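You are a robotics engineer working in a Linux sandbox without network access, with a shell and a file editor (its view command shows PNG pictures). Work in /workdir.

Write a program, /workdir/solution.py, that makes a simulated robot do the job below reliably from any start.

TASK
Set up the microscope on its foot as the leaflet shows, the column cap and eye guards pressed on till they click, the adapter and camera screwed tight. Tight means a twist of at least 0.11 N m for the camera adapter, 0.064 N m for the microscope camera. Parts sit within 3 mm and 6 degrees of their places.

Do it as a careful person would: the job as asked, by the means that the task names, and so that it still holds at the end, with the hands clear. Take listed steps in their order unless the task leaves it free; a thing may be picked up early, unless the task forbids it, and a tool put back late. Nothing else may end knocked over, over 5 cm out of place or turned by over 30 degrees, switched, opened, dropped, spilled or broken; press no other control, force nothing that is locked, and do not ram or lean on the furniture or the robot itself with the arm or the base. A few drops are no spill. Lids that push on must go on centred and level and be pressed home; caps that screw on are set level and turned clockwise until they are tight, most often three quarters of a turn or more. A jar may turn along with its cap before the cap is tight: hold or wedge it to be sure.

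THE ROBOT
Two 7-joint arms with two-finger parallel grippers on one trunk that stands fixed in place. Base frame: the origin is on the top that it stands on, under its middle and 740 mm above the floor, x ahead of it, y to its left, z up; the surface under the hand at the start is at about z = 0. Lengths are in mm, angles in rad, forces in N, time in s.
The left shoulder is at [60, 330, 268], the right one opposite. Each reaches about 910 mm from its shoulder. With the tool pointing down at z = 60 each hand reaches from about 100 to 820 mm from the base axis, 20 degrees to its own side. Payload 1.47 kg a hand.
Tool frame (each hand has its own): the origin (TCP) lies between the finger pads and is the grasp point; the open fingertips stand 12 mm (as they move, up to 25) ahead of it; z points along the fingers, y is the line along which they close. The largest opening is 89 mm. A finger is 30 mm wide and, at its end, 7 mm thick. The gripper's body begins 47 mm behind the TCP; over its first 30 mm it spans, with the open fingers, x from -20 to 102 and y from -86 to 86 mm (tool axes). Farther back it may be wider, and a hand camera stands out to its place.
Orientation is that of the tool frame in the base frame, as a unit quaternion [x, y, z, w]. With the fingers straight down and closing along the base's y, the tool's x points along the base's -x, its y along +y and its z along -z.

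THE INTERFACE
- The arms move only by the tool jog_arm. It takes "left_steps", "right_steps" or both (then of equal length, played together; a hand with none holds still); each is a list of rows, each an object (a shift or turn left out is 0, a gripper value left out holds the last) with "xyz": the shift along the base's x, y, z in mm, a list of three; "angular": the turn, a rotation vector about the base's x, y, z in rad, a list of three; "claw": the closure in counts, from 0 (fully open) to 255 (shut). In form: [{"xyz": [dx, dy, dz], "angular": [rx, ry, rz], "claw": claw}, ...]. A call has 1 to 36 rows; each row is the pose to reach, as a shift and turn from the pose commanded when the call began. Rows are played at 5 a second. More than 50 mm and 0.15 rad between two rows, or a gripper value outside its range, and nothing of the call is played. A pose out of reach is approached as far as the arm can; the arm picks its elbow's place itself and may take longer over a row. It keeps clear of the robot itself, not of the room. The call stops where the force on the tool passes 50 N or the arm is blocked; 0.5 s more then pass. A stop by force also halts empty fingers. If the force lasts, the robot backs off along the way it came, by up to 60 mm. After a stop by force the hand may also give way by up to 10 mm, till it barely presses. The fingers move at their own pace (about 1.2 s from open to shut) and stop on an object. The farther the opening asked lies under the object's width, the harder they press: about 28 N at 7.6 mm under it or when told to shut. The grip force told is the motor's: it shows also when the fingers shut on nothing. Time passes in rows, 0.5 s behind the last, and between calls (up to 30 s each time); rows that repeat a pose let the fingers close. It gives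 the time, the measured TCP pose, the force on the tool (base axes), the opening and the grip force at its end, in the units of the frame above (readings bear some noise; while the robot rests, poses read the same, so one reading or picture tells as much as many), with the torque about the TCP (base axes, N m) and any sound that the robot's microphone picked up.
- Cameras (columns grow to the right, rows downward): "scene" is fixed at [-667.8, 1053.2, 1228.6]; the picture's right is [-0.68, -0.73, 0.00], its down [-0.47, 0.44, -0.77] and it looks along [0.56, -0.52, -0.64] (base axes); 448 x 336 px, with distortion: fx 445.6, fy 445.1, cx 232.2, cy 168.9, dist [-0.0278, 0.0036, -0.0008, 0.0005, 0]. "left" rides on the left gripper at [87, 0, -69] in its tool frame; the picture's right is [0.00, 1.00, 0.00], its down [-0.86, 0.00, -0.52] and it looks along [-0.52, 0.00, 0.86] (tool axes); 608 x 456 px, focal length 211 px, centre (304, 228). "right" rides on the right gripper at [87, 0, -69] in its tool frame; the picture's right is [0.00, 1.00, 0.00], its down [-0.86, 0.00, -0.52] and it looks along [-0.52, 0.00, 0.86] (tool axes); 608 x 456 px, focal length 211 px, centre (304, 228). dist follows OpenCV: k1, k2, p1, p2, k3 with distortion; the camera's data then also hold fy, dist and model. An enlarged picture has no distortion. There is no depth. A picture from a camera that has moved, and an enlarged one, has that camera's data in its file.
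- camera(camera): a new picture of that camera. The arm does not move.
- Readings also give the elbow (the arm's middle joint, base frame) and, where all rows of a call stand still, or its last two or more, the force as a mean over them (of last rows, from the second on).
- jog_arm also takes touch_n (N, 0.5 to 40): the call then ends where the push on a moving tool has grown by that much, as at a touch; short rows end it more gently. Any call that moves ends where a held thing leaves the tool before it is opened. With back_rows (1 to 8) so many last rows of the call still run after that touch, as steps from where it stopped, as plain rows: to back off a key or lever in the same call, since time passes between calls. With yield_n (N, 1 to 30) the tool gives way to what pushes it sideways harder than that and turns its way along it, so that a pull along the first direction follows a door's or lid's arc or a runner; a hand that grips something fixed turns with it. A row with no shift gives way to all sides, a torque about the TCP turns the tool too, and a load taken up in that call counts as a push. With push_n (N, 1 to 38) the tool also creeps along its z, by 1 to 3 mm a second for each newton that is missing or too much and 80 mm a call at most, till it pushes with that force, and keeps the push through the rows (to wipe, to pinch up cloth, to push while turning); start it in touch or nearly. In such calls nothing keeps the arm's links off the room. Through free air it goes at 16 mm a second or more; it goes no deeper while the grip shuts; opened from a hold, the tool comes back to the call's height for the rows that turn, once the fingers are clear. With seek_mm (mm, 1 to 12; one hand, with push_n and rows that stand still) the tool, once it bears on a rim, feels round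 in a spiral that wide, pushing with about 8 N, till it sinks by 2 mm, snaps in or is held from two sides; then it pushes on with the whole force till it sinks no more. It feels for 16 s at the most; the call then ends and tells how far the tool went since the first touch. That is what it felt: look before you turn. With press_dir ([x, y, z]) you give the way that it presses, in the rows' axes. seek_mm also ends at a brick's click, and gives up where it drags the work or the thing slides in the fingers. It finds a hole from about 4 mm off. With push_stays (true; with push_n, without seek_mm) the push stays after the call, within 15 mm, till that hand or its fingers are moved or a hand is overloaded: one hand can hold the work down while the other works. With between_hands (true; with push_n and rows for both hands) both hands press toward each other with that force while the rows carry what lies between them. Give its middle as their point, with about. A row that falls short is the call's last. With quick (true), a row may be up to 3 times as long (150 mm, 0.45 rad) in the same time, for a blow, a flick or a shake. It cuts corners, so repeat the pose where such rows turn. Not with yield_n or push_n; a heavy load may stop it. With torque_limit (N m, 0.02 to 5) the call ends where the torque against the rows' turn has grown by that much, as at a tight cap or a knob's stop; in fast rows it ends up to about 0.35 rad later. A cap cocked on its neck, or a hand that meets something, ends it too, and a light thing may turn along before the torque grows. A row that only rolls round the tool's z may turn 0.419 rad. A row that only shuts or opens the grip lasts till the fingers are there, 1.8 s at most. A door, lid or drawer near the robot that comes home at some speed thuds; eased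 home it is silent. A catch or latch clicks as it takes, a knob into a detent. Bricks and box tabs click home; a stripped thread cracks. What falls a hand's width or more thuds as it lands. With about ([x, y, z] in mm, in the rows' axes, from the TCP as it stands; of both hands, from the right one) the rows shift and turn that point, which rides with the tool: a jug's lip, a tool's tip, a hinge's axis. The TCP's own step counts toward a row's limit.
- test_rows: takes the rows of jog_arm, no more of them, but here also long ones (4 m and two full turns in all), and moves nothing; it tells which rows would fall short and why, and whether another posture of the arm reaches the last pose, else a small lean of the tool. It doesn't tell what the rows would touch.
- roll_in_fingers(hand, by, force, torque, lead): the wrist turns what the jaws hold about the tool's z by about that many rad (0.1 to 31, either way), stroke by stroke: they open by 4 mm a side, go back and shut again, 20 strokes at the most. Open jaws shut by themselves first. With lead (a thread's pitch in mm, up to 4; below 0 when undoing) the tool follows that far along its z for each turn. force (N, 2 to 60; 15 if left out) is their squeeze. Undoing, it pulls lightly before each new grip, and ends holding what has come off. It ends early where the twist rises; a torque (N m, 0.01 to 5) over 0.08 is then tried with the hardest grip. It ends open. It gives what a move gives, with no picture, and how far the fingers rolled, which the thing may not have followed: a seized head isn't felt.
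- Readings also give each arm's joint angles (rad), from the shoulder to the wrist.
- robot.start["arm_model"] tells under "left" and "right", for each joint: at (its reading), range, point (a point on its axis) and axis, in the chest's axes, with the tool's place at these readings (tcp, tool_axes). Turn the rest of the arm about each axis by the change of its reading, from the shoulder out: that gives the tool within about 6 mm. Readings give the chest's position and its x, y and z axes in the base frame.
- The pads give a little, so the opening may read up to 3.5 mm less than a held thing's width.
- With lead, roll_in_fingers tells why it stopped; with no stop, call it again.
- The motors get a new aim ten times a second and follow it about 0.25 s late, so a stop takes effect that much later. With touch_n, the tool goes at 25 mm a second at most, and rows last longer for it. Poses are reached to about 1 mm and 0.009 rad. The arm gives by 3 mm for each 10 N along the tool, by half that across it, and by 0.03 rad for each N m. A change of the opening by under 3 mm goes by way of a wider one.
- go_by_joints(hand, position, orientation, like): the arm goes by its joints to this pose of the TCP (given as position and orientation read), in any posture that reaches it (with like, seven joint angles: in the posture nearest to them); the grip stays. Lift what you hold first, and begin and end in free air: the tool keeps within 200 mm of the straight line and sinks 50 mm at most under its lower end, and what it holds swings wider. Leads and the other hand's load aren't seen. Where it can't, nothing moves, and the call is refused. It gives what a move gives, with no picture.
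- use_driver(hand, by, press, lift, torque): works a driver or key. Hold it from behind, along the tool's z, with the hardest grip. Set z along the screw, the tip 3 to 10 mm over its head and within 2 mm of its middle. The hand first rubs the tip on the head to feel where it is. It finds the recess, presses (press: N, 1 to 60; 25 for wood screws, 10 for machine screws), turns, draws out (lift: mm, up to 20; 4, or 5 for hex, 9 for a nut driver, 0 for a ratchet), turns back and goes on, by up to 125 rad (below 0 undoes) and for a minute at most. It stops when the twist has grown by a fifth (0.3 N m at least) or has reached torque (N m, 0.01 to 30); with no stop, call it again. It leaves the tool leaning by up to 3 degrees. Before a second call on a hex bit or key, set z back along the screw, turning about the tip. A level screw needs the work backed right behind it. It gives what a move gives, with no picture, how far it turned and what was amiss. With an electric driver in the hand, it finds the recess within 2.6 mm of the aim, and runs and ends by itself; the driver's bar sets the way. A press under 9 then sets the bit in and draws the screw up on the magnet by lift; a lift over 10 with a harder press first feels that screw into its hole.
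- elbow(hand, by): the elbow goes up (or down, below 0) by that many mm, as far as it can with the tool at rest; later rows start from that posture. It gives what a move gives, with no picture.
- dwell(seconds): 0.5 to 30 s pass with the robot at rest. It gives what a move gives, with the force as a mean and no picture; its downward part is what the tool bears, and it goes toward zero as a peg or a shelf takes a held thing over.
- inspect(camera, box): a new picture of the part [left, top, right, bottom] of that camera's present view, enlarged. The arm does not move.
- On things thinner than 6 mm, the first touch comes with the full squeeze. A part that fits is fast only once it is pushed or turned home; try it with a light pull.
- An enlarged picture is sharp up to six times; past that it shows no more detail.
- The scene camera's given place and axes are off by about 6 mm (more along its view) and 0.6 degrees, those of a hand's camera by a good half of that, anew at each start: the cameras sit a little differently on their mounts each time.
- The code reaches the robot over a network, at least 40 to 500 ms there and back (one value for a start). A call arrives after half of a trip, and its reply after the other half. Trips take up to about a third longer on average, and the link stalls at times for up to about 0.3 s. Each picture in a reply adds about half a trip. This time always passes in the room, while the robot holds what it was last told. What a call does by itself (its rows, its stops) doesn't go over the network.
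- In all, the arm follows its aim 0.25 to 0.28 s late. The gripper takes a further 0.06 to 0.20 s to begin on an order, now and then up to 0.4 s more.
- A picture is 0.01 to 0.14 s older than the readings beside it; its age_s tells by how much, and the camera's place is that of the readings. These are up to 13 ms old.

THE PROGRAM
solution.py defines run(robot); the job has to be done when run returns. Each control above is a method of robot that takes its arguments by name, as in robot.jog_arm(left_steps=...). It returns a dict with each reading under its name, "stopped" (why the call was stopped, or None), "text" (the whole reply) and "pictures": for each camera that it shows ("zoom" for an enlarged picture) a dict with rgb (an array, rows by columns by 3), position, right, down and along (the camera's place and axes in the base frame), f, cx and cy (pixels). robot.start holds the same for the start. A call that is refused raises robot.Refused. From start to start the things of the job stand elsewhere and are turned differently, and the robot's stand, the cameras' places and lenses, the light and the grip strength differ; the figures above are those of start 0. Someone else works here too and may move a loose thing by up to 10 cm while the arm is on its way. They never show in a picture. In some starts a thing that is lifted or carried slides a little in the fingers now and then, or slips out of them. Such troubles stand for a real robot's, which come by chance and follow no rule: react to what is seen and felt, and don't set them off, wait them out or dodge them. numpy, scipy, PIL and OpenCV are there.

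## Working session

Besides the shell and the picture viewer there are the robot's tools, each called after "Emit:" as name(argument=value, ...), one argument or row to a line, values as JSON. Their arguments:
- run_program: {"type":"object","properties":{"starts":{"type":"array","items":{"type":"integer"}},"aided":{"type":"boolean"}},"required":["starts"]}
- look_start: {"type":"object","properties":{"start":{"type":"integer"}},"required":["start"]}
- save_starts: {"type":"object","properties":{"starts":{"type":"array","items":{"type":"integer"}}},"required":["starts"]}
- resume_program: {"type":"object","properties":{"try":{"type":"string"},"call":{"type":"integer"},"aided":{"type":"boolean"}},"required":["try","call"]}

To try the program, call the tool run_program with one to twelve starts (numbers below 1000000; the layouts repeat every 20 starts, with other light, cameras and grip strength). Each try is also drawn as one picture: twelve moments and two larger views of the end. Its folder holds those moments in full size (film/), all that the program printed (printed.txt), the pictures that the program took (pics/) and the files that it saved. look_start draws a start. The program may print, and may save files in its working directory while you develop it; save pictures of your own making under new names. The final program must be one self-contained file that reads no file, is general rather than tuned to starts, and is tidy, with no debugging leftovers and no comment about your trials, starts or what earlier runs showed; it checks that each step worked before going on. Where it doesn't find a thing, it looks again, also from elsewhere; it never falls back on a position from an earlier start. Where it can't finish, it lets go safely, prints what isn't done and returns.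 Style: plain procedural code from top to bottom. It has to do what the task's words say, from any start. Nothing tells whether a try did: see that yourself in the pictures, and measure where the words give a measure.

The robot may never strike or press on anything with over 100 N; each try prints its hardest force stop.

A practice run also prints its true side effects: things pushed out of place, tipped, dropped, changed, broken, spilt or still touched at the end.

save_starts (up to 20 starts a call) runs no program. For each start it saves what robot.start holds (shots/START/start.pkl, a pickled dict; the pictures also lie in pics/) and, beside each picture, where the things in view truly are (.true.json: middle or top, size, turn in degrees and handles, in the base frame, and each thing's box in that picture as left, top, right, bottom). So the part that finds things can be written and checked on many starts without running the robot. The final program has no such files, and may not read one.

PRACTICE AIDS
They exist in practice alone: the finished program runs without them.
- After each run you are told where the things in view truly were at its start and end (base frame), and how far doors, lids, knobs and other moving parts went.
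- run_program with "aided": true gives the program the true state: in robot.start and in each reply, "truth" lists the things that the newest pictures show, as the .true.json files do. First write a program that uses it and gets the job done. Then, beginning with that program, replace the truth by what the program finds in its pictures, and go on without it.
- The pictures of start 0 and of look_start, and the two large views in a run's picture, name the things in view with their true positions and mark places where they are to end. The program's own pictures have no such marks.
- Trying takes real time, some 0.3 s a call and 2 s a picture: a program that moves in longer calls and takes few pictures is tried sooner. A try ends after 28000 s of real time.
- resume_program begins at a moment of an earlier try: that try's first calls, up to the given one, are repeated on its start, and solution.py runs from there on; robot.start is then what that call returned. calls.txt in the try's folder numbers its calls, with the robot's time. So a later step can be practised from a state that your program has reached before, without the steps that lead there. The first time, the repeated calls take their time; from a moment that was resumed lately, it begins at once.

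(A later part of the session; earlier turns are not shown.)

```bash
cd /workdir && cat src/70_look.py
```

```text
# ------------------------------------------------------------------ getting about and looking

def tidy_elbow(robot, hand):
    """Raises an elbow that has swung out to the side."""
    if abs(readings[hand + '_joint angles'][2]) > 0.7:
        readings.update(robot.elbow(hand=hand, by=150))
        note('elbow', hand, np.array(readings[hand + '_joint angles']), np.array(readings[hand + '_elbow']))


def untangle(robot, hand):
    """Lifts a hand that is stuck, if need be away from the nearer pedestal. High enough, it goes on by its joints."""
    outward = unit(min((measured(hand)[:3, 3] - shoulder(one) for one in HANDS), key=norm) * [1, 1, 0])
    for aside in (0, 30, 60):
        start = shifted(measured(hand), aside * (outward + UP / 2))
        if play(robot, hand, line(measured(hand), start) + line(start, raised(hand, start, 420))):
            break
    goal = shifted(parking(hand), 80 * UP)
    readings.update(robot.elbow(hand=hand, by=150))
    if measured(hand)[2, 3] > 360:
        with contextlib.suppress(robot.Refused):
            readings.update(robot.go_by_joints(hand=hand, position=goal[:3, 3].tolist(),
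                                               orientation=Rotation.from_matrix(goal[:3, :3]).as_quat().tolist(),
                                               like=posture(hand, goal)[0].tolist()))
    note('untangled', hand, measured(hand), np.array(readings[hand + '_joint angles']))


def park(robot, hand):
    if not parked(hand):
        tidy_elbow(robot, hand)
        if not play(robot, hand, route(hand, parking(hand)), 89):
            untangle(robot, hand)


def reachable(robot, hand, tool, way, gap):
    """True if an empty hand, gap open, can come in to a pose from way off; where not, later plans shun that pose."""
    park(robot, other_hand(hand))
    for afresh in (False, True):
        if afresh:
            park(robot, hand)
            grip_to(robot, hand, gap)
        tidy_elbow(robot, hand)
        poses = route(hand, shifted(tool, way))
        poses = poses[::-1][::len(poses) // 30 + 1][::-1] + line(shifted(tool, way), tool, max(norm(way) / 6, 1))
        reply = robot.test_rows(**rows_for(hand, poses[-36:]))
        if hand + ' hand would fall short' not in reply:
            return True
        note('UNREACHABLE', hand, tool, reply['text'][-260:])
    failures.append((hand, tool))
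    return False


def travel(robot, hand, goal, gap=None, load=None):
    """Takes a hand to a goal, the other hand being parked first. True if it got there, with its load."""
    park(robot, other_hand(hand))
    for attempt in range(2):
        tidy_elbow(robot, hand)
        arrived = play(robot, hand, route(hand, goal, load), gap)
        if not arrived and not readings['stopped'] and apart(measured(hand), goal)[0] < 20:
            arrived = play(robot, hand, line(measured(hand), goal, 10), gap)
        note('travel', hand, goal, arrived, readings['stopped'], measured(hand)[:3, 3] - goal[:3, 3], np.array(readings[hand + '_joint angles']))
        if arrived or attempt or 'force' in (readings['stopped'] or '') or load and not holding(hand, load):
            return arrived
        untangle(robot, hand)


def look(robot, hand, points=None):
    """A view from a hand's camera, enlarged to the given points."""
    size = np.array([304., 228.])
    view = {'hand': hand, 'tool': measured(hand), 'f': robot.start['pictures'][hand]['f'], 'centre': size - 0.5}
    centre, half = size, size
    if points is not None:
        pixels = np.clip(project(view, points)[0], 0, 2 * size)
        half = size * np.clip((np.ptp(pixels, axis=0) / 2 + 14) / size, 1 / 6, 1).max()
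        centre = np.clip((pixels.min(0) + pixels.max(0)) / 2, half, 2 * size - half)
    picture = robot.inspect(camera=hand, box=np.append(centre - half, centre + half).tolist())['pictures']['zoom']
    return view_of(hand, picture, readings[hand + '_position'], readings[hand + '_finger_gap'])


def bounds(kind, pose, margin=0):
    """Points that enclose a part."""
    return carry(pose, corners(kind) + margin * np.sign(corners(kind) - middle(kind)))


def survey(robot):
    """Pictures of the whole table from both hands."""
    views = []
    for hand in HANDS:
        high = shifted(measured(hand), [0, 0, max(0, 320 - measured(hand)[2, 3])])
        play(robot, hand, line(measured(hand), high) + arc(hand, high, parking(hand)), 89)
        views.append(look(robot, hand))
    for hand in HANDS:
        side = SIDE[hand]
        for x, y, yaw in ((300, 243, -90), (490, 137, 90), (490, 487, 90)):
            goal = hanging(x, side * y, 320, side * yaw)
            play(robot, hand, arc(hand, measured(hand), goal) + [goal])
            views.append(look(robot, hand))
        if hand == HANDS[0]:
            play(robot, hand, arc(hand, measured(hand), parking(hand)))
    return views


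def look_at(robot, hands, point, earlier):
    """Takes one of these hands to where its camera sees a point, from another side than the earlier poses.

    Gives that hand, or None.
    """
    for _ in range(4):
        best = 9, None, None
        for hand, rise, away, yaw in itertools.product(hands, (0, 85, 175), (0, 80, 160, 240), range(0, 360, 30)):
            tool = hanging(point[0], point[1], max(215, point[2] + 110) + rise, yaw) @ frame(away - 20)
            cost = away / 200 + rise / 150 + 0.4 * parked(hand) + 2 * sum(1 + tool[:3, 0] @ T[:3, 0] for T in earlier)
            extra, found = best_stance(hand, tool[None], 89, 0 * UP, things, min(4, best[0] - cost))
            if found is not None:
                best = cost + extra, hand, tool
        _, hand, tool = best
        if hand is None:
            break
        if reachable(robot, hand, tool, 0 * UP, 89):
            earlier.append(tool)
            return hand if travel(robot, hand, tool, 89) and play(robot, hand, [tool]) else None
    return None


def calibrate(robot, foot, far_views):
    """Finds how the cameras sit on their mounts, from far views and new close ones of the foot. True if that is it."""
    views = []
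    for hand in HANDS[::-1]:
        earlier = []
        for _ in range(3):
            if look_at(robot, [hand], centre_of(foot), earlier):
                views.append(look(robot, hand, bounds('foot', foot['pose'], 5)))
    if not views:
        return False
    fits = [[hunt_edges(view, 'foot', pose, pose, [6, 6, 5, 0.2, 0.2, 1.5]) for view in views]
            for pose in turned(foot['pose'], 2)]
    poses, supports = zip(*max(fits, key=lambda fits: sum(support for _, support in fits)))
    weights = np.repeat(supports, 3) ** 4
    # Where a view shows the foot follows from the foot's true place and from the shift of that view's camera.
    effects = np.block([[np.eye(3, 2)] + [-camera_pose(view)[:3, :3] * (view['hand'] == hand) for hand in HANDS]
                        for view in views])
    shifts = np.linalg.lstsq(effects * weights[:, None], np.ravel([pose[:3, 3] for pose in poses]) * weights)[0]
    mounts.update(left=MOUNT @ frame(*shifts[2:5]), right=MOUNT @ frame(*shifts[5:]))
    pose = frame(*shifts[:2], 0, np.degrees(turn_of(poses[np.argmax(supports)])[2]))
    foot['pose'], support = fit_resting(views + far_views, 'foot', pose, 3, with_mounts=True)
    note('calibrated', foot['pose'], support, supports, [inv(MOUNT) @ mounts[hand] for hand in HANDS])
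    return support > SEEN


def get_to_know(robot):
    """Finds the table, the foot, the loose parts and what else is in the way. True if the foot was found."""
    views = survey(robot)
    for hand in HANDS:
        learn_table_tint(hand, [view for view in views if view['hand'] == hand])
    find_table(views)
    for _, pose in spot(views, 'foot', np.eye(4), room['table'])[:3]:
        mounts.update(left=MOUNT, right=MOUNT)
        foot = {'kind': 'foot', 'pose': fit_resting(views, 'foot', pose, 7)[0], 'on': None}
        things[:] = [foot]
        map_clutter(views)
        if calibrate(robot, foot, views):
            built.append(foot)
            take_stock(views, [0])
            take_stock([besides(view, things) for view in views], [0, -20, 20, -40, 40])
            map_clutter(views)
            note(room['table'], [(thing['kind'], thing['pose']) for thing in things], [kind for kind in GRIPS if wanted(kind)])
            return True
    return False


def claims_in(view, kind, place):
    """Where the colours round a place suggest a part, in any rest, on the table or on the foot; the likeliest first."""
    region, claims = np.repeat(place[:2], 2) + [-190, 190, -190, 190], []
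    known = [thing for thing in loose() if colour_fit([view], thing['kind'], thing['pose']) > 0.55]
    known += built if kind != 'foot' else []
    levels = {'foot': [0], 'board': [0, STAND, 18, 31]}.get(kind, [0, 18.5])
    for level, rest in itertools.product(levels, rests(kind)[:1 if kind == 'foot' else None]):
        if level < 15 or norm(place[:2] - centre_of(built[0])[:2]) < 250:
            for score, pose in spot([view], kind, shifted(rest, level * UP), region, known)[:4]:
                thing = {'kind': kind, 'pose': pose, 'merit': score}
                beneath = np.append(centre_of(thing)[:2], level - 2)
                borne = level < 15 or any(distance_to(SHAPES[part['kind']], carry(inv(part['pose']), beneath)) < 3
                                          for part in built)
                if score > 0.5 and borne and not any(overlaps(thing, other) for other in known):
                    claims.append(thing)
    return sorted(claims, key=lambda claim: -claim['merit'])


def hunt_loose(view, thing, spread=(4, 4, 0.04, 0.02, 0.02, 6)):
    """Fits a loose part that has slid or turned on what it rests on."""
    return hunt_edges(view, thing['kind'], thing['pose'], frame(*centre_of(thing)), spread, neighbours(thing))


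def confirm(views, guesses):
    """Of guesses at how a part rests, the pose that all the views bear out best, after its merit; it may lean."""
    best = 0, 0, None
    for spread, handicap in (([4, 4, 0.04, 0.02, 0.02, 6], 0), ([3, 3, 3, 9, 9, 5], 0.08)):
        for guess, view in itertools.product(guesses if best[1] < 0.72 else [], views):
            kind, axes, others = guess['kind'], frame(*centre_of(guess)), neighbours(guess)
            pose = fit_edges(views, kind, hunt_loose(view, guess, spread)[0], axes, spread, 2, others)[0]
            supports = [fit_edges([one], kind, pose, axes, np.repeat([0.3, 0.1], 3), 1.2, others)[1] for one in views]
            support = min(supports) - handicap
            merit = support + colour_fit(views, kind, pose)
            note('  confirm', pose, support, merit)
            if support > 0.45 and merit > max(best[0], 1.15) and bounds(kind, pose)[:, 2].min() > -2.5:
                best = merit, support, pose
    return best[::2]


def recognise(robot, hand, kind, place):
    """Looks round a place for a part from where a hand is. Gives the merit and pose of the best find."""
    claims, finds = claims_in(look(robot, hand), kind, place), []
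    while claims and len(finds) < 3 and not any(merit > 1.5 for merit, *_ in finds):
        near = [claim for claim in claims if norm(centre_of(claim) - centre_of(claims[0])) < 1.3 * radius(kind)]
        claims = [claim for claim in claims if all(claim is not other for other in near)]
        view = look(robot, hand, bounds(kind, near[0]['pose'], 12))
        for claim in near[:7]:
            claim['pose'], support = hunt_loose(view, claim)
            claim['merit'] += support
        near = sorted(near[:7], key=lambda claim: -claim['merit'])
        note('recognise', kind, [(claim['pose'], claim['merit']) for claim in near])
        finds.append((near[0]['merit'], view, near[:4]))
    best = 0, None
    for merit, view, guesses in sorted(finds, key=lambda find: -find[0])[:2]:
        hand = merit > 1 and best[0] < SURE and look_at(robot, HANDS, centre_of(guesses[0]), [view['tool']])
        if hand:
            second = look(robot, hand, bounds(kind, guesses[0]['pose'], 12))
            best = max(best, confirm([view, second], guesses), key=lambda find: find[0])
    return best


def shift_fitted(thing, change):
    """Moves a fitted part, and all that is built on it."""
    thing['pose'] = change @ thing['pose']
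    for other in things:
        if other.get('on') is thing:
            shift_fitted(other, change)


def search(robot, kind, place=None, hand=None):
    """Looks for a part: at a place, first from where a hand is, then where there are hints and all over the table.

    A doubtful find is taken only if no better one turns up. True if the part was found.
    """
    x0, x1, y0, y1 = np.clip(room['table'], [0, 0, -800, -800], 800)
    grid = itertools.product(np.linspace(x0 + 100, x1 - 140, 3), np.linspace(y0 + 100, y1 - 100, 6))
    first = [] if place is None else [place[:2]] * 3
    points = first + [centre_of(hint)[:2] for hint in room['hints'] if hint['kind'] == kind][:3]
    points += sorted(map(np.array, grid), key=lambda point: norm(point - (first or [centre_of(built[0])[:2]])[0]))
    earlier, merit, pose = [], 0, None
    for k, point in enumerate(points):
        if k or not hand:
            hand = look_at(robot, HANDS, np.append(point, 0), earlier if k < len(first) else [])
        if hand:
            merit, pose = max((merit, pose), recognise(robot, hand, kind, point), key=lambda find: find[0])
        if merit > SURE:
            break
    if merit and kind == 'foot':
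        shift_fitted(built[0], pose @ inv(built[0]['pose']))
    elif merit:
        found = {'kind': kind, 'pose': pose}
        things[:] = [thing for thing in things if 'on' in thing or not overlaps(found, thing)] + [found]
        room['clutter'][norm(GRID - centre_of(found)[:2]) < radius(kind) + 25] = 0
    return merit > 0


def measure_fitted(view, thing):
    """Brings a fitted part's pose up to date, after that of the part that bears it. True if it was seen."""
    for part in filter(None, (thing['on'], thing)):
        axes = part['pose'] @ frame(*middle(part['kind']))
        pose, support = hunt_edges(view, part['kind'], part['pose'], axes, [1.6, 1.6, 0.8, 0.6, 0.6, 1.5],
                                   neighbours(part))
        note('  measured', part['kind'], inv(axes) @ pose @ frame(*middle(part['kind'])), support)
        if support > SEEN:
            shift_fitted(part, pose @ inv(part['pose']))
    return support > SEEN


def measure_held(view, thing):
    """Measures how a part lies between the fingers, where it may have slid down. True if it was seen."""
    best = SEEN, None
    for sag, handicap in ((0, 0), (16, 0.08)):
        if best[0] < 0.7:
            start, axes = (shifted(view['tool'] @ T, -sag * UP) for T in (thing['held'], frame(z=12)))
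            pose, support = hunt_edges(view, thing['kind'], start, axes, [4, 0.4, 6, 0.3, 8, 0.5])
            note('  held', thing['kind'], inv(view['tool']) @ pose @ inv(thing['held']), support)
            if support - handicap > best[0]:
                best = support - handicap, pose
    if best[1] is not None:
        thing.update(pose=best[1], held=inv(view['tool']) @ best[1])
    return best[1] is not None


def measure_seated(view, thing, step):
    """Looks for a part in its seat or on the way into it. True if it was seen."""
    seat, fits = seat_of(step), []
    for lift, spread in [(0, np.ones(6))] + [(z, [1.5, 1.5, 3, 2, 2, 2]) for z in np.arange(2, step['depth'] + 4, 7)]:
        pose = seat @ frame(z=lift)
        axes = pose @ frame(*middle(thing['kind']))
        fits.append(hunt_edges(view, thing['kind'], pose, axes, spread, neighbours(thing)))
        if fits[-1][1] > 0.72:
            break
    pose, support = max(fits, key=lambda fit: fit[1])
    note('  seated', thing['kind'], inv(seat) @ pose, support)
    if support > SEEN:
        thing.update(pose=pose, way=seat[:3, 2] * max(step['depth'] + HOVER - (inv(seat) @ pose)[2, 3], 50))
    return support > SEEN
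```

```bash
cd /workdir && cat src/20_parts.py src/50_room.py
```

```text
# ------------------------------------------------------------------ shapes

def outline(w, d, r, z):
    """36 points round a rectangle with rounded corners."""
    angle = (np.arange(4)[:, None] + np.linspace(0, 1, 9)) * np.pi / 2
    r = np.clip(r, 0.05, min(w, d) / 2 - 1e-3)
    x = np.array([[1], [-1], [-1], [1]]) * (w / 2 - r) + r * np.cos(angle)
    y = np.array([[1], [1], [-1], [-1]]) * (d / 2 - r) + r * np.sin(angle)
    return np.stack([x.ravel(), y.ravel(), np.full(36, float(z))], 1)


def block(shade, w, d, r, z0, z1, top=0., bottom=0., hole=None, at=np.eye(4)):
    """A rounded prism with bevels at its top and bottom, and points along its facets' edges.

    hole is (width, depth, corner radius, lead-in), open at the top.
    """
    rings = [(w - 2 * bottom, d - 2 * bottom, r - bottom, z0)] if bottom else []
    rings += [(w, d, r, z0 + bottom), (w, d, r, z1 - top)]
    if top:
        rings.append((w - 2 * top, d - 2 * top, r - top, z1))
    hull = np.concatenate([outline(*ring)[::2] for ring in rings])
    if hole:
        hw, hd, hr, lead = hole
        rings += [(hw + 2 * lead, hd + 2 * lead, hr + lead, z1), (hw, hd, hr, z1 - lead), (hw, hd, hr, z0)]
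    vertices = np.array([outline(*ring) for ring in rings])
    along, up = np.roll(vertices, -1, 1) - vertices, vertices[1:] - vertices[:-1]
    sides = unit(np.cross(along[:-1] + along[1:], up))
    flat = np.broadcast_to([0., 0., 1.], (1, 36, 3))
    facets = np.concatenate([-flat, sides, flat])
    start, step, one, other = (np.concatenate(pair).reshape(-1, 3) for pair in (
        (vertices, vertices[:-1]), (along, up), (facets[:-1], sides), (facets[1:], np.roll(sides, 1, 1))))
    counts = (norm(step) / 2 + np.arange(len(step)) * 0.618 % 1).astype(int) * (norm(step) > 0.1)
    k = np.repeat(np.arange(len(step)), counts)
    share = (np.concatenate([np.arange(count) for count in counts]) + 0.5) / counts[k]
    points, turn = start[k] + share[:, None] * step[k], at[:3, :3].T
    ring = np.concatenate([np.arange(len(rings)), np.arange(1, len(rings))]).repeat(36)[k]
    return {'shade': shade, 'into': inv(at), 'size': (w, d, r, z0, z1), 'bevel': max(top, bottom), 'hole': hole,
            'hull': carry(at, hull), 'points': carry(at, points), 'tangents': unit(step[k]) @ turn,
            'facets': (one[k] @ turn, other[k] @ turn), 'in hole': (ring == len(rings) - 1) & bool(hole)}


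def disc(shade, d, z0, z1, top=0., bottom=0., bore=None, at=np.eye(4)):
    """A round block; bore is (diameter, lead-in)."""
    return block(shade, d, d, d / 2, z0, z1, top, bottom, bore and (bore[0], bore[0], bore[0] / 2, bore[1]), at)


def rod(shade, d, start, end, top=0.):
    """A round block from one point to another."""
    along = np.subtract(end, start)
    return disc(shade, d, 0, norm(along), top, at=frame(*start) @ turning(UP, along))


def corner_distance(a, b):
    """Signed distance to a square corner, from those to its two faces."""
    return np.sqrt(np.maximum(a, 0) ** 2 + np.maximum(b, 0) ** 2) + np.minimum(np.maximum(a, b), 0)


def distance_to(shape, points):
    """Signed distance from points to a shape's blocks, their holes filled."""
    nearest = np.inf
    for solid in shape:
        w, d, r, z0, z1 = solid['size']
        local = carry(solid['into'], points)
        x, y, end = (np.abs(local[..., k] - centre) - half
                     for k, centre, half in ((0, 0, w / 2 - r), (1, 0, d / 2 - r), (2, (z0 + z1) / 2, (z1 - z0) / 2)))
        nearest = np.minimum(nearest, corner_distance(corner_distance(x, y) - r, end))
    return nearest


# The parts, each upright with its origin under the feature that it is fitted by.
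BOTH = (1, -1)
TUBES = [frame(side * 31, -41, 60.4, roll=35) for side in BOTH]
SHAPES = {
    'foot': [block('white', 164, 220, 20, 0, 18, 2),
             block('white', 53, 43, 6, 18, 78, hole=(36.6, 26.6, 0.3, 2), at=frame(y=80)),
             block('black', 90, 64, 3, 18, 20, hole=(81, 55, 0.3, 0.5), at=frame(y=-15))]
    + [block('metal', 8, 14, 1, 18, 31.3, 1, at=frame(side * 64, -15)) for side in BOTH],
    'clamp': [block('yellow', 80, 54, 3, 0, 12.5, 1, 1)]
    + [block('black', 10, 42.5, 1, 12.5, 15, at=frame(side * 31.4)) for side in BOTH]
    + [block('black', 10, 6, 1, 12.5, 15, at=frame(i * 23.2, j * 18.4)) for i in BOTH for j in BOTH],
    'board': [block('green', 52, 30, 1.5, 0, 1.6), block('metal', 19, 24, 0.3, 1.6, 3, at=frame(-13.5)),
              block('black', 12, 12, 0.2, 1.6, 2.6, at=frame(9))],
    'lamp': [block('black', 25.4, 31.4, 5, 0, 23, 1.5), rod('metal', 6.2, (0, 0, 23), (-3.9, 0, 43)),
             rod('metal', 6.2, (-3.9, 0, 43), (-0.9, 0, 57.2)), rod('metal', 6.2, (-0.9, 0, 57.2), (8.3, 0, 62.7)),
             rod('black', 15, (8.3, 0, 62.7), (22.5, 0, 51.6))],
    'column': [block('steel', 36, 26, 2, 0, 184, 1.5, 1.5), disc('metal', 14, 184, 194, 1.5),
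               block('black', 5, 26.4, 0.2, 20, 170)],
    'sleeve': [block('blue', 46.8, 36.8, 4.3, 0, 36, hole=(36.8, 26.8, 0.3, 1.6))],
    'bracket': [block('white', 50.8, 40.4, 5, 0, 64, hole=(36.8, 26.6, 0.3, 0.1)),
                block('white', 44.3, 44.6, 3, 0, 44, 2, at=frame(y=-44)),
                disc('white', 65.8, 0, 14.2, bore=(48, 2), at=frame(y=-95))]
    + [rod('black', 34.5, (side * 22, -42, 24), (side * 37.7, -42, 24), 2) for side in BOTH],
    'cap': [disc('black', 30, 0, 14, 2.7), disc('black', 14.4, -0.05, 0)],
    'zoom': [block('white', 54, 56, 7, 26.7, 83, 1.5, 1), disc('black', 46.6, 0, 26.7),
             block('metal', 32, 24, 2, 83, 96, 1.8)]
    + [rod('black', 24, (side * 27, 0, 42.4), (side * 37, 0, 42.4), 1.5) for side in BOTH],
    'head': [block('black', 53.8, 55.6, 3, 0, 15.3), block('white', 54, 72, 7, 15.3, 47.8, 3.9, 2, at=frame(y=8.3)),
             disc('metal', 22, 47.8, 55, 1.5, at=frame(y=22.4)), disc('black', 15.7, 55, 55.2, at=frame(y=22.4))]
    + [disc('black', 31.9, -22.9, 0, bore=(23.6, 1.5), at=tube) for tube in TUBES]
    + [disc('white', 38, -44, -22.9, 2.8, 3, at=tube) for tube in TUBES],
    'eyepiece': [disc('metal', 23, 0, 20, 0, 0.8), disc('black', 30.2, 20, 44, 0.8, 0.8),
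                 disc('black', 26, 44, 49, 1.5), disc('lens', 17.6, 49, 49.2)],
    'guard': [disc('black', 35, 0, 14, bore=(26.6, 2.2))],
    'adapter': [disc('metal', 32, 0, 30, 1.5), disc('black', 23.8, 30, 34.5, 1), disc('metal', 22.4, -0.05, 0)],
    'camera': [disc('black', 34, 0, 8, bore=(24.4, 0.1)), block('blue', 46, 46, 5, 8, 40, 1.5, 1.5)],
}

# How many turns about its axis leave a part looking the same.
SYMMETRY = {'foot': 1, 'clamp': 2, 'board': 1, 'lamp': 1, 'column': 2, 'sleeve': 2, 'bracket': 1, 'cap': 24,
            'zoom': 2, 'head': 1, 'eyepiece': 24, 'guard': 24, 'adapter': 24, 'camera': 4}

REVERSIBLE = ('sleeve', 'guard')      # the same at both ends


# ------------------------------------------------------------------ what is where

COUNTS = {'lamp': 2, 'eyepiece': 2, 'guard': 2}
STAND = 12          # the height of the block on which the board comes
GRID = np.stack(np.meshgrid(np.arange(-250, 900, 10.), np.arange(-1000, 1000, 10.), indexing='ij'), -1)
things = []         # each part found, with its kind and pose; a fitted one also has the part that it is on
built = []          # the foot and the parts fitted so far, in their order
room = {}           # the table's extent, the heights of whatever else stands on it, and hints of missing parts


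def find_table(views):
    """Measures how far the bare table reaches; the wall rises at its far edge."""
    xs, ys = np.arange(-200, 900, 5), np.arange(-1000, 1000, 5)
    bare = coverage(views, ['table'], np.stack(np.meshgrid(xs, ys, [0]), -1)[:, :, 0]) > 0.6
    bare = cv2.morphologyEx(np.uint8(bare), cv2.MORPH_OPEN, np.ones((5, 5)))
    xs, ys = xs[bare.sum(0) > 25], ys[bare.sum(1) > 15]
    room['table'] = np.array([xs.min(), xs.max(), ys.min(), ys.max()])


def centre_of(thing):
    return carry(thing['pose'], middle(thing['kind']))


def skin(shape, every=7):
    """Sparse points along the edges of a shape."""
    return np.concatenate([solid['points'][::every] for solid in shape])


def overlaps(thing, other):
    shape = SHAPES[thing['kind']]
    points = carry(thing['pose'], np.vstack([skin(shape)] + [solid['hull'].mean(0) for solid in shape]))
    return distance_to(SHAPES[other['kind']], carry(inv(other['pose']), points)).min() < -4


def loose(kind=None):
    return [thing for thing in things if 'on' not in thing and kind in (None, thing['kind'])]


def all_but(*some):
    return [thing for thing in things if all(thing is not one for one in some)]


def neighbours(thing):
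    """The kinds and poses of the other parts that may hide some of this one."""
    return [(other['kind'], other['pose']) for other in all_but(thing)
            if norm(centre_of(other) - centre_of(thing)) < 260 and not other['kind'] == thing['kind'] == 'foot']


def forget(thing):
    things[:] = all_but(thing)


def wanted(kind):
    """How many parts of a kind have not been found."""
    return COUNTS.get(kind, 1) - sum(thing['kind'] == kind for thing in things)


def besides(view, some):
    """A copy of a view in which these things are blanked out, as they may hide others."""
    shown = np.ones_like(view['colours']['open'])
    for thing in some:
        for solid in SHAPES[thing['kind']]:
            pixels, depth = project(view, carry(thing['pose'], solid['hull']))
            if depth.min() > 20:
                cv2.fillConvexPoly(shown, cv2.convexHull(np.int32(pixels)), 0)
    return dict(view, sought=None, colours={name: plane * shown for name, plane in view['colours'].items()})


def take_stock(views, yaws):
    """Adds the missing parts that the views show clearly; where two claim one spot, the better fit wins.

    The other claims are kept as hints for a search.
    """
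    claims = []
    for kind in filter(wanted, SHAPES):
        for score, pose in spot(views, kind, frame(z=STAND * (kind == 'board')), room['table'], things):
            if score > 0.55:
                thing = {'kind': kind, 'pose': pose}
                fits = [fit_resting(views, kind, pose @ frame(yaw=yaw), 4, neighbours(thing)) for yaw in yaws]
                thing['pose'], support = max(fits, key=lambda fit: fit[1])
                claims.append((score + support, support, thing))
    room['hints'] = []
    for _, support, thing in sorted(claims, key=lambda claim: -claim[0]):
        if wanted(thing['kind']) and not any(overlaps(thing, other) for other in things):
            (things if support > 0.58 else room['hints']).append(thing)


def map_clutter(views):
    """Heights of all that is not a known part: space where no view sees the table behind it."""
    levels = np.arange(10, 300, 14.)
    free, foreign = np.zeros((2, len(levels), *GRID.shape[:2]), np.uint8)
    for view in views:
        table, eye, ahead = colours(view, 'table'), camera_pose(view)[:3, 3], rays(view, 4)
        x, y, _ = np.moveaxis(eye + (ahead - eye) * eye[2] / np.maximum(eye[2] - ahead[..., 2:], 1e-3), 2, 0)
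        over_table = cv2.resize(np.float32((x > room['table'][0]) & (y > room['table'][2])), table.shape[::-1])
        strange = (1 - table) * colours(besides(view, things), 'open') * over_table
        table, strange = cv2.erode(table, np.ones((3, 3))), cv2.erode(strange, np.ones((5, 5)))
        for k, level in enumerate(levels):
            pixels, _ = project(view, np.insert(GRID, 2, level, -1))
            free[k] += sample(table, pixels) > 0.5
            foreign[k] += sample(strange, pixels) > 0.7
    solid = np.logical_and.accumulate(free == 0) & (foreign >= 2)
    room['clutter'] = (solid * (levels + 7)[:, None, None]).max(0)


def cell_of(points):
    cells = np.clip(np.round((points[..., :2] - GRID[0, 0]) / 10), 0, np.array(GRID.shape[:2]) - 1).astype(int)
    return cells[..., 0], cells[..., 1]


def skyline(obstacles):
    """Heights of the given things and the arms' bases, widened by a margin."""
    heights = np.zeros(GRID.shape[:2], np.float32)
    hulls = [carry(thing['pose'], solid['hull']) for thing in obstacles for solid in SHAPES[thing['kind']]]
    for hull in sorted(hulls + [solid['hull'] for solid in arm_bases()], key=lambda hull: hull[:, 2].max()):
        cv2.fillConvexPoly(heights, cv2.convexHull(np.int32(np.column_stack(cell_of(hull)[::-1]))), hull[:, 2].max())
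    return cv2.dilate(heights, np.ones((3, 3)))


@functools.cache
def robot_beside(hand):
    """What a hand has to stay 20 mm from on the robot; the parked left arm's shoulder juts out toward the work."""
    other_arm = disc('white', 170 if hand == 'left' else 280, 205, 545, at=frame(*shoulder(other_hand(hand))[:2]))
    return arm_bases() + [other_arm] + [disc('white', 116, 0, 105, at=frame(*shoulder(one)[:2])) for one in HANDS]


def clearance(shape, pose, way, obstacles):
    """The least distance from a shape to the given things and the wall, while it shifts by way."""
    shifts = np.linspace(0, 1, 4)[:, None, None] * way
    points = (carry(pose, skin(shape)) + shifts).reshape(-1, 3)
    least = room['table'][1] - points[:, 0].max()
    for thing in obstacles:
        near = points[norm(points - centre_of(thing)) < radius(thing['kind']) + 25]
        if len(near):
            other = SHAPES[thing['kind']]
            least = min(least, distance_to(other, carry(inv(thing['pose']), near)).min(),
                        distance_to(shape, carry(inv(pose), carry(thing['pose'], skin(other)) - shifts)).min())
    return least


def clutter_cost(points):
    """Grows with how deep points lie in the clutter."""
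    depth = room['clutter'][cell_of(points)] - points[..., 2]
    return float(np.sqrt(np.clip(depth, 0, 60).mean(-1)).max())
```

```bash
cd /workdir && cat src/30_vision.py
```

```text
# ------------------------------------------------------------------ pictures

SEEN = 0.55         # the share of a part's outline that has to be found in a picture
SURE = 1.3          # that share plus the fit of its colours, for a find to be beyond doubt
MOUNT = frame(87, 0, -69, yaw=90, roll=-31.16)      # a hand camera's nominal pose in its tool frame
mounts = {}         # each hand camera's pose in its tool frame
table_tints = {}    # the table's tint in each hand camera
templates = {}      # colour samples of the parts, by kind, rest and direction of view

# Brightness, blueness and greenness, as logarithms relative to the table.
COLOURS = {'table': ((-0.25, 0.35), (-0.06, 0.05), (-0.04, 0.04)),
           'light': ((-0.2, 2), (0.09, 0.35), (-0.12, 0.02)),
           'grey': ((-0.75, 2), (-0.07, 0.35), (-0.12, 0.04)),
           'dull': ((-0.85, -0.15), (-0.07, 0.14), (-0.07, 0.04)),
           'black': ((-9, -0.52), (-0.4, 0.4), (-0.15, 0.15)),
           'blue': ((-9, 2), (0.38, 9), (-9, 0.04)),
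           'green': ((-9, 0.2), (0.12, 9), (0.04, 9)),
           'yellow': ((-0.9, 2), (-9, -0.25), (0.06, 9))}
# The colour that each shade shows on top and on the side.
LOOKS = {'white': ('light', 'grey'), 'metal': ('light', 'grey'), 'steel': ('light', 'dull'), 'lens': ('blue', 'black')}
# The directions of the slabs whose common part stands in for a block when rays are traced.
SLABS = np.array([[np.cos(k * np.pi / 8), np.sin(k * np.pi / 8), 0] for k in range(8)] + [[0, 0, 1]])


def view_of(hand, picture, position, gap):
    """A hand camera's picture with the tool's pose at that moment."""
    axes = np.column_stack([picture['right'], picture['down'], picture['along']])
    tool = frame(*position)
    tool[:3, :3] = Rotation.from_matrix(axes).as_matrix() @ MOUNT[:3, :3].T
    return {'hand': hand, 'tool': tool, 'gripper': gripper_shape(round(gap)), 'f': picture['f'],
            'centre': np.array([picture['cx'], picture['cy']]) - 0.5,
            'image': cv2.GaussianBlur(picture['rgb'].astype(np.float32), (0, 0), 0.7)}


def camera_pose(view):
    return view['tool'] @ mounts[view['hand']]


def project(view, points):
    """Pixels and depths of points in the base frame."""
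    x, y, depth = np.moveaxis(carry(inv(camera_pose(view)), points), -1, 0)
    depth = np.maximum(depth, 1)
    return np.stack([x * view['f'] / depth + view['centre'][0], y * view['f'] / depth + view['centre'][1]], -1), depth


def rays(view, stride=1):
    """For each pixel, the point 1 mm ahead of the camera that it shows."""
    rows, columns = view['image'].shape[:2]
    pixels = np.stack(np.meshgrid(np.arange(0, columns, stride), np.arange(0, rows, stride)), -1)
    return carry(camera_pose(view), np.insert((pixels - view['centre']) / view['f'], 2, 1, -1))


def span(start, along, w, d, r, z0, z1):
    """Where rays enter and leave a prism, as shares of their length; start and along are taken across the slabs."""
    half = np.append(np.abs(SLABS[:8, :2]) @ [w / 2 - r, d / 2 - r] + r, (z1 - z0) / 2)
    centre, reach = (SLABS[:, 2] * (z0 + z1) / 2 - start)[:, None] / along, half[:, None] / np.abs(along)
    return (centre - reach).max(0), (centre + reach).min(0)


def strikes(shape, eye, points, grow=0.):
    """For each block and each ray from the eye to a point, at what share of the ray they meet."""
    shares, sights = [], (points - eye).reshape(-1, 3).T
    for solid in shape:
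        start, along = SLABS @ carry(solid['into'], eye), SLABS @ solid['into'][:3, :3] @ sights + 1e-9
        w, d, r, z0, z1 = solid['size']
        near, far = span(start, along, w + 2 * grow, d + 2 * grow, r, z0 - grow, z1 + grow)
        if solid['hole']:
            hw, hd, hr, _ = solid['hole']
            enters, leaves = span(start, along, hw - 2 * grow, hd - 2 * grow, hr - max(grow, 0), z0 - 9, z1 + 9)
            near = np.where(enters <= near, np.maximum(near, leaves), near)
        shares.append(np.where((near < far) & (near > 0), near, np.inf).reshape(points.shape[:-1]))
    return np.array(shares)


def tints(view):
    """Each pixel's brightness, blueness and greenness."""
    red, green, blue = np.moveaxis(np.log(view['image'] + 4), 2, 0)
    return np.stack([red, blue - red, green - (red + blue) / 2], -1)


def learn_table_tint(hand, views):
    """Takes the commonest tint on the plane just before the robot as the table's."""
    samples = []
    for view in views:
        eye, ahead = camera_pose(view)[:3, 3], rays(view, 4)[:65]
        x = eye[0] + (ahead[..., 0] - eye[0]) * eye[2] / (eye[2] - ahead[..., 2])
        samples.append(tints(view)[::4, ::4][:65][(x > 50) & (x < 450)])
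    samples = np.concatenate(samples)
    counts, edges = np.histogram(samples[:, 1], np.arange(-1, 1, 0.04))
    table_tints[hand] = np.median(samples[np.abs(samples[:, 1] - edges[counts.argmax()] - 0.02) < 0.05], 0)


def colours(view, *names):
    """How well each pixel fits one of these colours, from 0 to 1; 'open' is where the robot hides nothing."""
    if 'colours' not in view:
        tint = tints(view) - table_tints[view['hand']].astype(np.float32)
        plain = tint[::4, ::4][(np.abs(tint[::4, ::4]) < [0.5, 0.04, 0.03]).all(-1)]
        if len(plain) > 500:
            tint -= np.percentile(plain, [60, 50, 50], 0).diagonal()
        fits = {'open': 1}
        for name, ranges in COLOURS.items():
            fits[name] = np.prod([np.clip(np.minimum(plane - low, high - plane) / soft + 0.5, 0, 1)
                                  for plane, (low, high), soft in zip(cv2.split(tint), ranges, (0.2, 0.04, 0.03))], 0)
        fits['grey'] *= 1 - 0.8 * fits['table']
        fits['dull'] *= 1 - 0.8 * fits['table']
        ahead, camera = rays(view, 4), camera_pose(view)
        shares = np.vstack([strikes(view['gripper'], mounts[view['hand']][:3, 3], carry(inv(view['tool']), ahead), 2),
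                            strikes(arm_bases(), camera[:3, 3], ahead)])
        unhidden = cv2.resize(np.float32(np.isinf(shares).all(0)), tint.shape[1::-1])
        view['colours'] = {name: np.uint8(255 * unhidden * fit) for name, fit in fits.items()}
    return np.max([view['colours'][name] for name in names], 0) / np.float32(255)


def sample(plane, pixels, outside=0.):
    """A picture's values at pixels, which are given as rows by columns by 2."""
    pixels = pixels.astype(np.float32)
    return np.concatenate([cv2.remap(plane, pixels[k:k + 30000], None, cv2.INTER_LINEAR, borderValue=outside)
                           for k in range(0, len(pixels), 30000)])


def pick(planes, which, pixels):
    """The values nearest to pixels in a stack of pictures that have a blank rim of one pixel."""
    u, v = np.clip(pixels[..., 0] + 1.5, 0, 609).astype(int), np.clip(pixels[..., 1] + 1.5, 0, 457).astype(int)
    return planes.ravel()[(which * 458 + v) * 610 + u]


# ------------------------------------------------------------------ finding parts by their colours

@functools.cache
def corners(kind):
    return np.concatenate([solid['hull'] for solid in SHAPES[kind]])


@functools.cache
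def middle(kind):
    return (corners(kind).min(0) + corners(kind).max(0)) / 2


@functools.cache
def radius(kind):
    return norm(corners(kind) - middle(kind)).max()


@functools.cache
def mass_centre(kind):
    sizes = np.array([solid['size'] for solid in SHAPES[kind]])
    volumes = sizes[:, 0] * sizes[:, 1] * (sizes[:, 4] - sizes[:, 3])
    return np.average([solid['hull'].mean(0) for solid in SHAPES[kind]], 0, volumes)


@functools.cache
def rests(kind):
    """The poses in which a part can stand or lie on a level surface, upright first."""
    points = corners(kind) - mass_centre(kind)
    faces = ConvexHull(points).equations
    rocked = frame(roll=6) @ turned(np.eye(4), 120)
    poses = [np.eye(4)]
    for *down, offset in faces[np.argsort(-faces[:, 3])]:
        pose = turning(down, -UP)
        stable = (points @ (rocked @ pose)[:, 2, :3].T).min(0).max() < offset + 0.05
        new = all((turned(pose, SYMMETRY[kind])[:, 2] @ other[2]).max() < 0.975 for other in poses)
        if stable and new and not (kind in REVERSIBLE and pose[2, 2] < -0.5):
            poses.append(pose)
    return [shifted(pose, [0, 0, -carry(pose, corners(kind))[:, 2].min()]) for pose in poses]


def own_colours(kind):
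    return {name for solid in SHAPES[kind] for name in LOOKS.get(solid['shade'], [solid['shade']])}


def template(kind, rest, bearing, slope):
    """Points on and just round a resting part as seen from one direction, with the colour due at each."""
    key = kind, rest.round(2).tobytes(), bearing, slope
    if key not in templates:
        shape, size = SHAPES[kind], radius(kind) + 6
        towards = inv(rest) @ frame(*carry(rest, middle(kind)), yaw=bearing, pitch=slope)
        eye = carry(towards, [0, 0, 350])
        chance = np.random.default_rng(0)
        ends = carry(towards, chance.uniform(-size, size, (1500, 3)) * [1, 1, 0])
        shares = strikes(shape, eye, ends)
        grown = strikes(shape, eye, ends, 2.5 + size / 12).min(0)
        around_it = np.isfinite(grown) & np.isinf(strikes(shape, eye, ends, 1.5).min(0))
        hit = np.isfinite(shares.min(0))
        points = eye + (ends - eye) * np.where(hit, shares.min(0), np.minimum(grown, 2))[:, None]
        on_top = distance_to(shape, points + rest[2, :3]) - distance_to(shape, points) > 0.6
        looks = np.array([LOOKS.get(solid['shade'], (solid['shade'],) * 2) for solid in shape])
        due = np.array([[list(COLOURS).index(name) for name in pair] for pair in looks])[shares.argmin(0), 1 - on_top]
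        weights = hit / np.sqrt(np.bincount(due[hit], minlength=len(COLOURS))[due] + 5)
        weights = 0.65 * weights / weights.sum() + 0.35 * around_it / around_it.sum()
        order = np.argsort(due * hit, kind='stable')
        picks = order[np.searchsorted(np.cumsum(weights[order]), (np.arange(128) * 0.618 + 0.004) % 1)]
        templates[key] = carry(rest, points[picks]), (due * hit)[picks]
    return templates[key]


def likeness_in(view, kind, rest, places, samples):
    """The summed colour fit and the number of visible samples, for a resting part at each place (x, y, yaw)."""
    if view.get('sought') != kind:
        planes = [colours(view, name) for name in (*COLOURS, 'open')]
        planes[0] = np.maximum(planes[0], 0.75 * (planes[-1] - colours(view, *own_colours(kind))))
        view.update(sought=kind, planes=np.array([np.pad(np.uint8(255 * plane), 1) for plane in planes]))
    planes = view['planes']
    sight = camera_pose(view)[:3, 3] - np.insert(places[:, :2], 2, carry(rest, middle(kind))[2], 1)
    bearings = np.round((np.degrees(np.arctan2(sight[:, 1], sight[:, 0])) - places[:, 2]) / 20).astype(int) % 18
    slopes = np.round(np.degrees(np.arccos(unit(sight)[:, 2])) / 15).astype(int)
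    bins, which = np.unique(slopes * 18 + bearings * (slopes > 0), return_inverse=True)
    found = [template(kind, rest, 20 * (k % 18), 15 * (k // 18)) for k in bins]
    points, due = (np.array([entry[k][:samples] for entry in found]).take(which, 0) for k in (0, 1))
    flat = (points[..., 0] + 1j * points[..., 1]) * np.exp(1j * np.radians(places[:, 2:]))
    pixels, _ = project(view, np.stack([flat.real + places[:, :1], flat.imag + places[:, 1:2], points[..., 2]], -1))
    return pick(planes, due, pixels).mean(1) / 255, pick(planes, len(COLOURS), pixels).mean(1) / 255


def sharpness(view, points):
    """The pixels of points, and a view's weight for them: high when they are near, 0 when out of the picture."""
    pixels, depth = project(view, points)
    inside = (np.abs(pixels[..., 0] - 304) < 340) & (np.abs(pixels[..., 1] - 228) < 260)
    return pixels, inside * (depth < 700) * np.minimum(view['f'] / depth, 1) ** 2


def likeness(views, kind, rest, places, samples=128):
    """How well the colours fit a part that rests at each of these places (x, y, yaw), from 0 to 1."""
    total, weight = np.full(len(places), 0.005), np.full(len(places), 0.02)
    for view in views:
        _, share = sharpness(view, np.insert(places[:, :2], 2, carry(rest, middle(kind))[2], 1))
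        seen = share > 0
        if seen.any():
            fit, visible = likeness_in(view, kind, rest, places[seen], samples)
            total[seen] += share[seen] * fit * visible
            weight[seen] += share[seen] * visible ** 2
    return total / weight


def colour_fit(views, kind, pose):
    """How well the colours fit a part in one pose."""
    place = carry(pose, middle(kind)) * [1, 1, 0]
    return likeness(views, kind, shifted(pose, -place), place[None])[0]


def coverage(views, names, points):
    """How far points show one of these colours, as a mean over the views that see them."""
    total, weight = 0, 0.02
    for view in views:
        pixels, share = sharpness(view, points)
        total = total + share * sample(colours(view, *names), pixels)
        weight = weight + share * sample(colours(view, 'open'), pixels)
    return total / weight


def spot(views, kind, rest, region, known=()):
    """The likeliest poses of a resting part in a region (x0, x1, y0, y1), beside known things: (likeness, pose)."""
    size = radius(kind)
    pace = 1.5 + size / 14
    rest = shifted(rest, -carry(rest, middle(kind)) * [1, 1, 0])
    cells = np.stack(np.meshgrid(np.arange(*region[:2], pace), np.arange(*region[2:], pace)), -1)
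    centres = np.insert(cells, 2, carry(rest, middle(kind))[2], -1)
    own = coverage(views, own_colours(kind), centres)
    bare = cv2.blur(coverage(views, ['table'], centres * [1, 1, 0]), (int(2.6 * size / pace) | 1,) * 2)
    on_foot = carry(rest, corners(kind))[:, 2].min() > 15
    centres = centres[(cv2.blur(own, (9, 9)) > 0.4) & (on_foot | (bare > 0.08))]
    for thing in known:
        centres = centres[distance_to(SHAPES[thing['kind']], carry(inv(thing['pose']), centres + [0, 0, 5])) > 4]
    yaws = np.arange(0, 360 / SYMMETRY[kind] if rest[2, 2] > 0.99 else 360, 15)
    places = np.column_stack([np.repeat(centres[:, :2], len(yaws), 0), np.tile(yaws, len(centres))])
    for samples, keep in ((10, 5000), (40, 600), (128, 600)):
        batches = np.array_split(places, len(places) * samples // 60000 + 1)
        scores = [likeness(views, kind, rest, batch, samples) for batch in batches]
        places = places[np.argsort(-np.concatenate(scores))[:keep]]
    steps = np.array(list(itertools.product((0, -1, 1), repeat=3))) * [pace, pace, 12 * (len(yaws) > 1)]
    spots = []
    while len(places) and len(spots) < 8:
        best = places[0]
        places = places[norm(places[:, :2] - best[:2]) > 0.6 * size]
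        for share in (0.6, 0.4, 0.2):
            scores = likeness(views, kind, rest, best + share * steps)
            best = best + share * steps[scores.argmax()]
        spots.append((scores.max(), frame(best[0], best[1], 0, best[2]) @ rest))
    return sorted(spots, key=lambda entry: -entry[0])


# ------------------------------------------------------------------ measuring parts by their edges

def visible_edges(view, kind, pose, others):
    """Points and tangents, in the part's frame, of the outlines and creases that a view should show."""
    shape = SHAPES[kind]
    eye = carry(inv(pose), camera_pose(view)[:3, 3])
    points, tangents, owners, rims = [], [], [], []
    for k, solid in enumerate(shape):
        one, other = solid['facets']
        front = [((eye - solid['points']) * facet).sum(1) > 0 for facet in (one, other)]
        keep = (front[0] != front[1]) | front[0] & ((one * other).sum(1) < 0.85)
        points.append(solid['points'][keep])
        tangents.append(solid['tangents'][keep])
        owners.append(np.where(solid['in hole'][keep], -1, k))
        rims.append((front[0] != front[1])[keep])
    points, tangents, owners, rims = map(np.concatenate, (points, tangents, owners, rims))
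    hidden = ((strikes(shape, eye, points, -0.2) < 0.999) & (np.arange(len(shape))[:, None] != owners)).any(0)
    blockers = [(SHAPES[name], place, -0.3) for name, place in others] + [(view['gripper'], view['tool'], 0.5)]
    for blocker, place, grow in blockers:
        into = inv(place) @ pose
        hidden |= (strikes(blocker, carry(into, eye), carry(into, points), grow) < 0.999).any(0)
    hidden |= (np.abs(project(view, carry(pose, points))[0] - [304, 228]) > [298, 222]).any(1)
    return points[~hidden], tangents[~hidden], rims[~hidden]


def edges_in_picture(view, pose, points, tangents):
    """Pixels, depths and normals of a part's edge points."""
    pixels, depth = project(view, carry(pose, points))
    return pixels, depth, unit(project(view, carry(pose, points + 0.1 * tangents))[0] - pixels)[:, ::-1] * [-1, 1]


def nearest_edges(view, pixels, normals, reach):
    """How far along its normal the picture's edge lies from each pixel, and how distinct it is."""
    steps = np.arange(-int(reach) - 3, int(reach) + 4)
    tangents = normals[:, ::-1] * [-1, 1]
    profile = sum(sample(view['image'], (pixels + side * tangents)[:, None] + normals[:, None] * steps[:, None])
                  for side in (-1.5, 0, 1.5)) / 3
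    slope = norm(profile[:, 2:] - profile[:, :-2])
    contrast = (slope / (profile[:, 1:-1].mean(2) + 40))[:, 1:-1]
    peaks = (slope[:, 1:-1] >= slope[:, :-2]) & (slope[:, 1:-1] > slope[:, 2:]) & (contrast > 0.035)
    merit = peaks * np.sqrt(contrast) * np.exp(-1.2 * (steps[2:-2] / reach) ** 2)
    row, k = np.arange(len(pixels)), merit.argmax(1)
    before, at, after = slope[row, k], slope[row, k + 1], slope[row, k + 2]
    offsets = steps[2:-2][k] + np.clip((before - after) / np.minimum(2 * (before - 2 * at + after), -1e-6), -1, 1)
    return offsets, (merit[row, k] > 0) * np.minimum(contrast[row, k] / 0.25, 1)


def fit_edges(views, kind, pose, axes, spread, reach, others=(), with_mounts=False):
    """Moves a part's pose till its edges lie on those in the views; gives it and the share of outline found.

    spread is how far the part may be off along and about the given axes, in mm and degrees.
    with_mounts fits the places of the cameras on their mounts too.
    """
    mount_spread = np.array([3, 3, 3, 0.5, 0.5, 0.5]) * (1 if with_mounts else 1e-6)
    spread = np.concatenate([spread, mount_spread, mount_spread]) * np.tile(np.repeat([1, np.pi / 180], 3), 3)
    state, start = np.zeros(18), pose
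    if with_mounts:
        state[6:] = np.ravel([step_to(MOUNT, mounts[hand]) for hand in HANDS])
    views = [view for view in views if norm(project(view, carry(pose, middle(kind)))[0] - [304, 228]) < 700]
    for count, step_reach in enumerate(np.append(np.geomspace(reach, 0.8, 7), [0.7, 0.6])):
        normal, pull, found = np.diag(spread ** -2.), -state / spread ** 2, []
        if count % 3 == 0:
            edges = [visible_edges(view, kind, pose, others) for view in views]
        for view, (points, tangents, rims) in zip(views, edges):
            if len(points) < 8:
                continue
            pixels, depth, normals = edges_in_picture(view, pose, points, tangents)
            points, camera = carry(pose, points), camera_pose(view)
            scale = view['f'] / np.median(depth)
            offsets, weights = nearest_edges(view, pixels, normals, max(step_reach * scale, 1.5))
            found.append(((weights > 0.2) * np.exp(-(offsets / (0.9 + 0.3 * scale)) ** 2))[rims])
            outlying = 1 + (offsets / max(0.4 * step_reach * scale, 0.6)) ** 2
            weights = 0.3 * weights / outlying / (0.3 + 0.15 * scale) ** 2
            local = carry(inv(camera), points)
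            rate = np.column_stack([normals, -(normals * local[:, :2]).sum(1) / depth]) * view['f'] / depth[:, None]
            along_axes = rate @ camera[:3, :3].T @ axes[:3, :3]
            jacobian = np.zeros((len(points), 18))
            jacobian[:, :6] = np.hstack([along_axes, np.cross(carry(inv(axes), points) - state[:3], along_axes)])
            first = 6 + 6 * HANDS.index(view['hand'])
            jacobian[:, first:first + 6] = -np.hstack([rate, np.cross(local, rate)])
            normal += jacobian.T @ (jacobian * weights[:, None])
            pull += jacobian.T @ (weights * offsets)
        state += spread * np.linalg.solve(normal * np.outer(spread, spread), pull * spread)
        pose = axes @ nudge(state[:6]) @ inv(axes) @ start
        if with_mounts:
            mounts.update({hand: MOUNT @ nudge(state[6 + 6 * k:]) for k, hand in enumerate(HANDS)})
    found = np.concatenate(found + [np.zeros(3)])
    return pose, found.mean()


def fit_resting(views, kind, pose, reach, others=(), with_mounts=False):
    """Fits a part that can only have slid or turned on the table."""
    axes = frame(*carry(pose, middle(kind)))
    return fit_edges(views, kind, pose, axes, [10, 10, 0.02, 0.01, 0.01, 10], reach, others, with_mounts)


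def edge_strengths(view):
    """For each of eight directions, how distinct an edge runs across it at each pixel."""
    if 'edges' not in view:
        image = view['image']
        down, right = np.gradient(image, axis=(0, 1)) / (image.mean(2, keepdims=True) + 40)
        across = np.array([norm(right * x + down * y) for x, y, _ in np.float32(SLABS[:8])])
        view['edges'] = np.clip((across - np.roll(across, 4, 0)) / 0.06, 0, 1)
    return view['edges']


def hunt_edges(view, kind, pose, axes, spread, others=()):
    """Like fit_edges, for a part that may be off by more than its edges lie apart: tries many poses first."""
    points, tangents, rims = visible_edges(view, kind, pose, others)
    if len(points) < 8:
        return pose, 0.
    chance, weights = np.random.default_rng(0), 1. + 2 * rims
    picks = chance.choice(len(points), 150, p=weights / weights.sum())
    _, depth, normals = edges_in_picture(view, pose, points[picks], tangents[picks])
    directions = np.round(np.arctan2(normals[:, 1], normals[:, 0]) * 8 / np.pi).astype(int) % 8
    points = carry(inv(axes) @ pose, points[picks])
    limits = np.multiply(spread, np.repeat([1, np.pi / 180], 3))
    steps = chance.normal(size=(6000, 6)) * limits
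    for slack in (1.2, 0.7, 0.4):
        size = int(slack * view['f'] / np.median(depth)) * 2 + 1
        planes = np.array([np.pad(cv2.blur(cv2.dilate(plane, np.ones((size, size))), (size, size)), 1)
                           for plane in edge_strengths(view)])
        scores = []
        for some in np.array_split(steps, 12):
            tried = points @ Rotation.from_rotvec(some[:, 3:]).as_matrix().swapaxes(1, 2) + some[:, None, :3]
            scores.append(pick(planes, directions, project(view, carry(axes, tried))[0]).mean(1))
        best = steps[np.argsort(0.004 * norm(steps / limits) ** 2 - np.concatenate(scores))[:100]]
        jitter = np.minimum(limits / 3, slack * np.repeat([1, 1 / radius(kind)], 3))
        steps = np.vstack([best, best.repeat(30, 0) + chance.normal(size=(3000, 6)) * jitter])
    starts = [np.zeros(6)]
    for step in best:
        if len(starts) < 5 and norm((step - starts) / jitter).min() > 4:
            starts.append(step)
    fits = [fit_edges([view], kind, axes @ nudge(step) @ inv(axes) @ pose, axes, np.divide(spread, 2), 1.5, others)
            for step in starts]
    return fits[np.argmax([fit[1] - 0.004 * norm(step / limits) ** 2 for fit, step in zip(fits, starts)])]
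```

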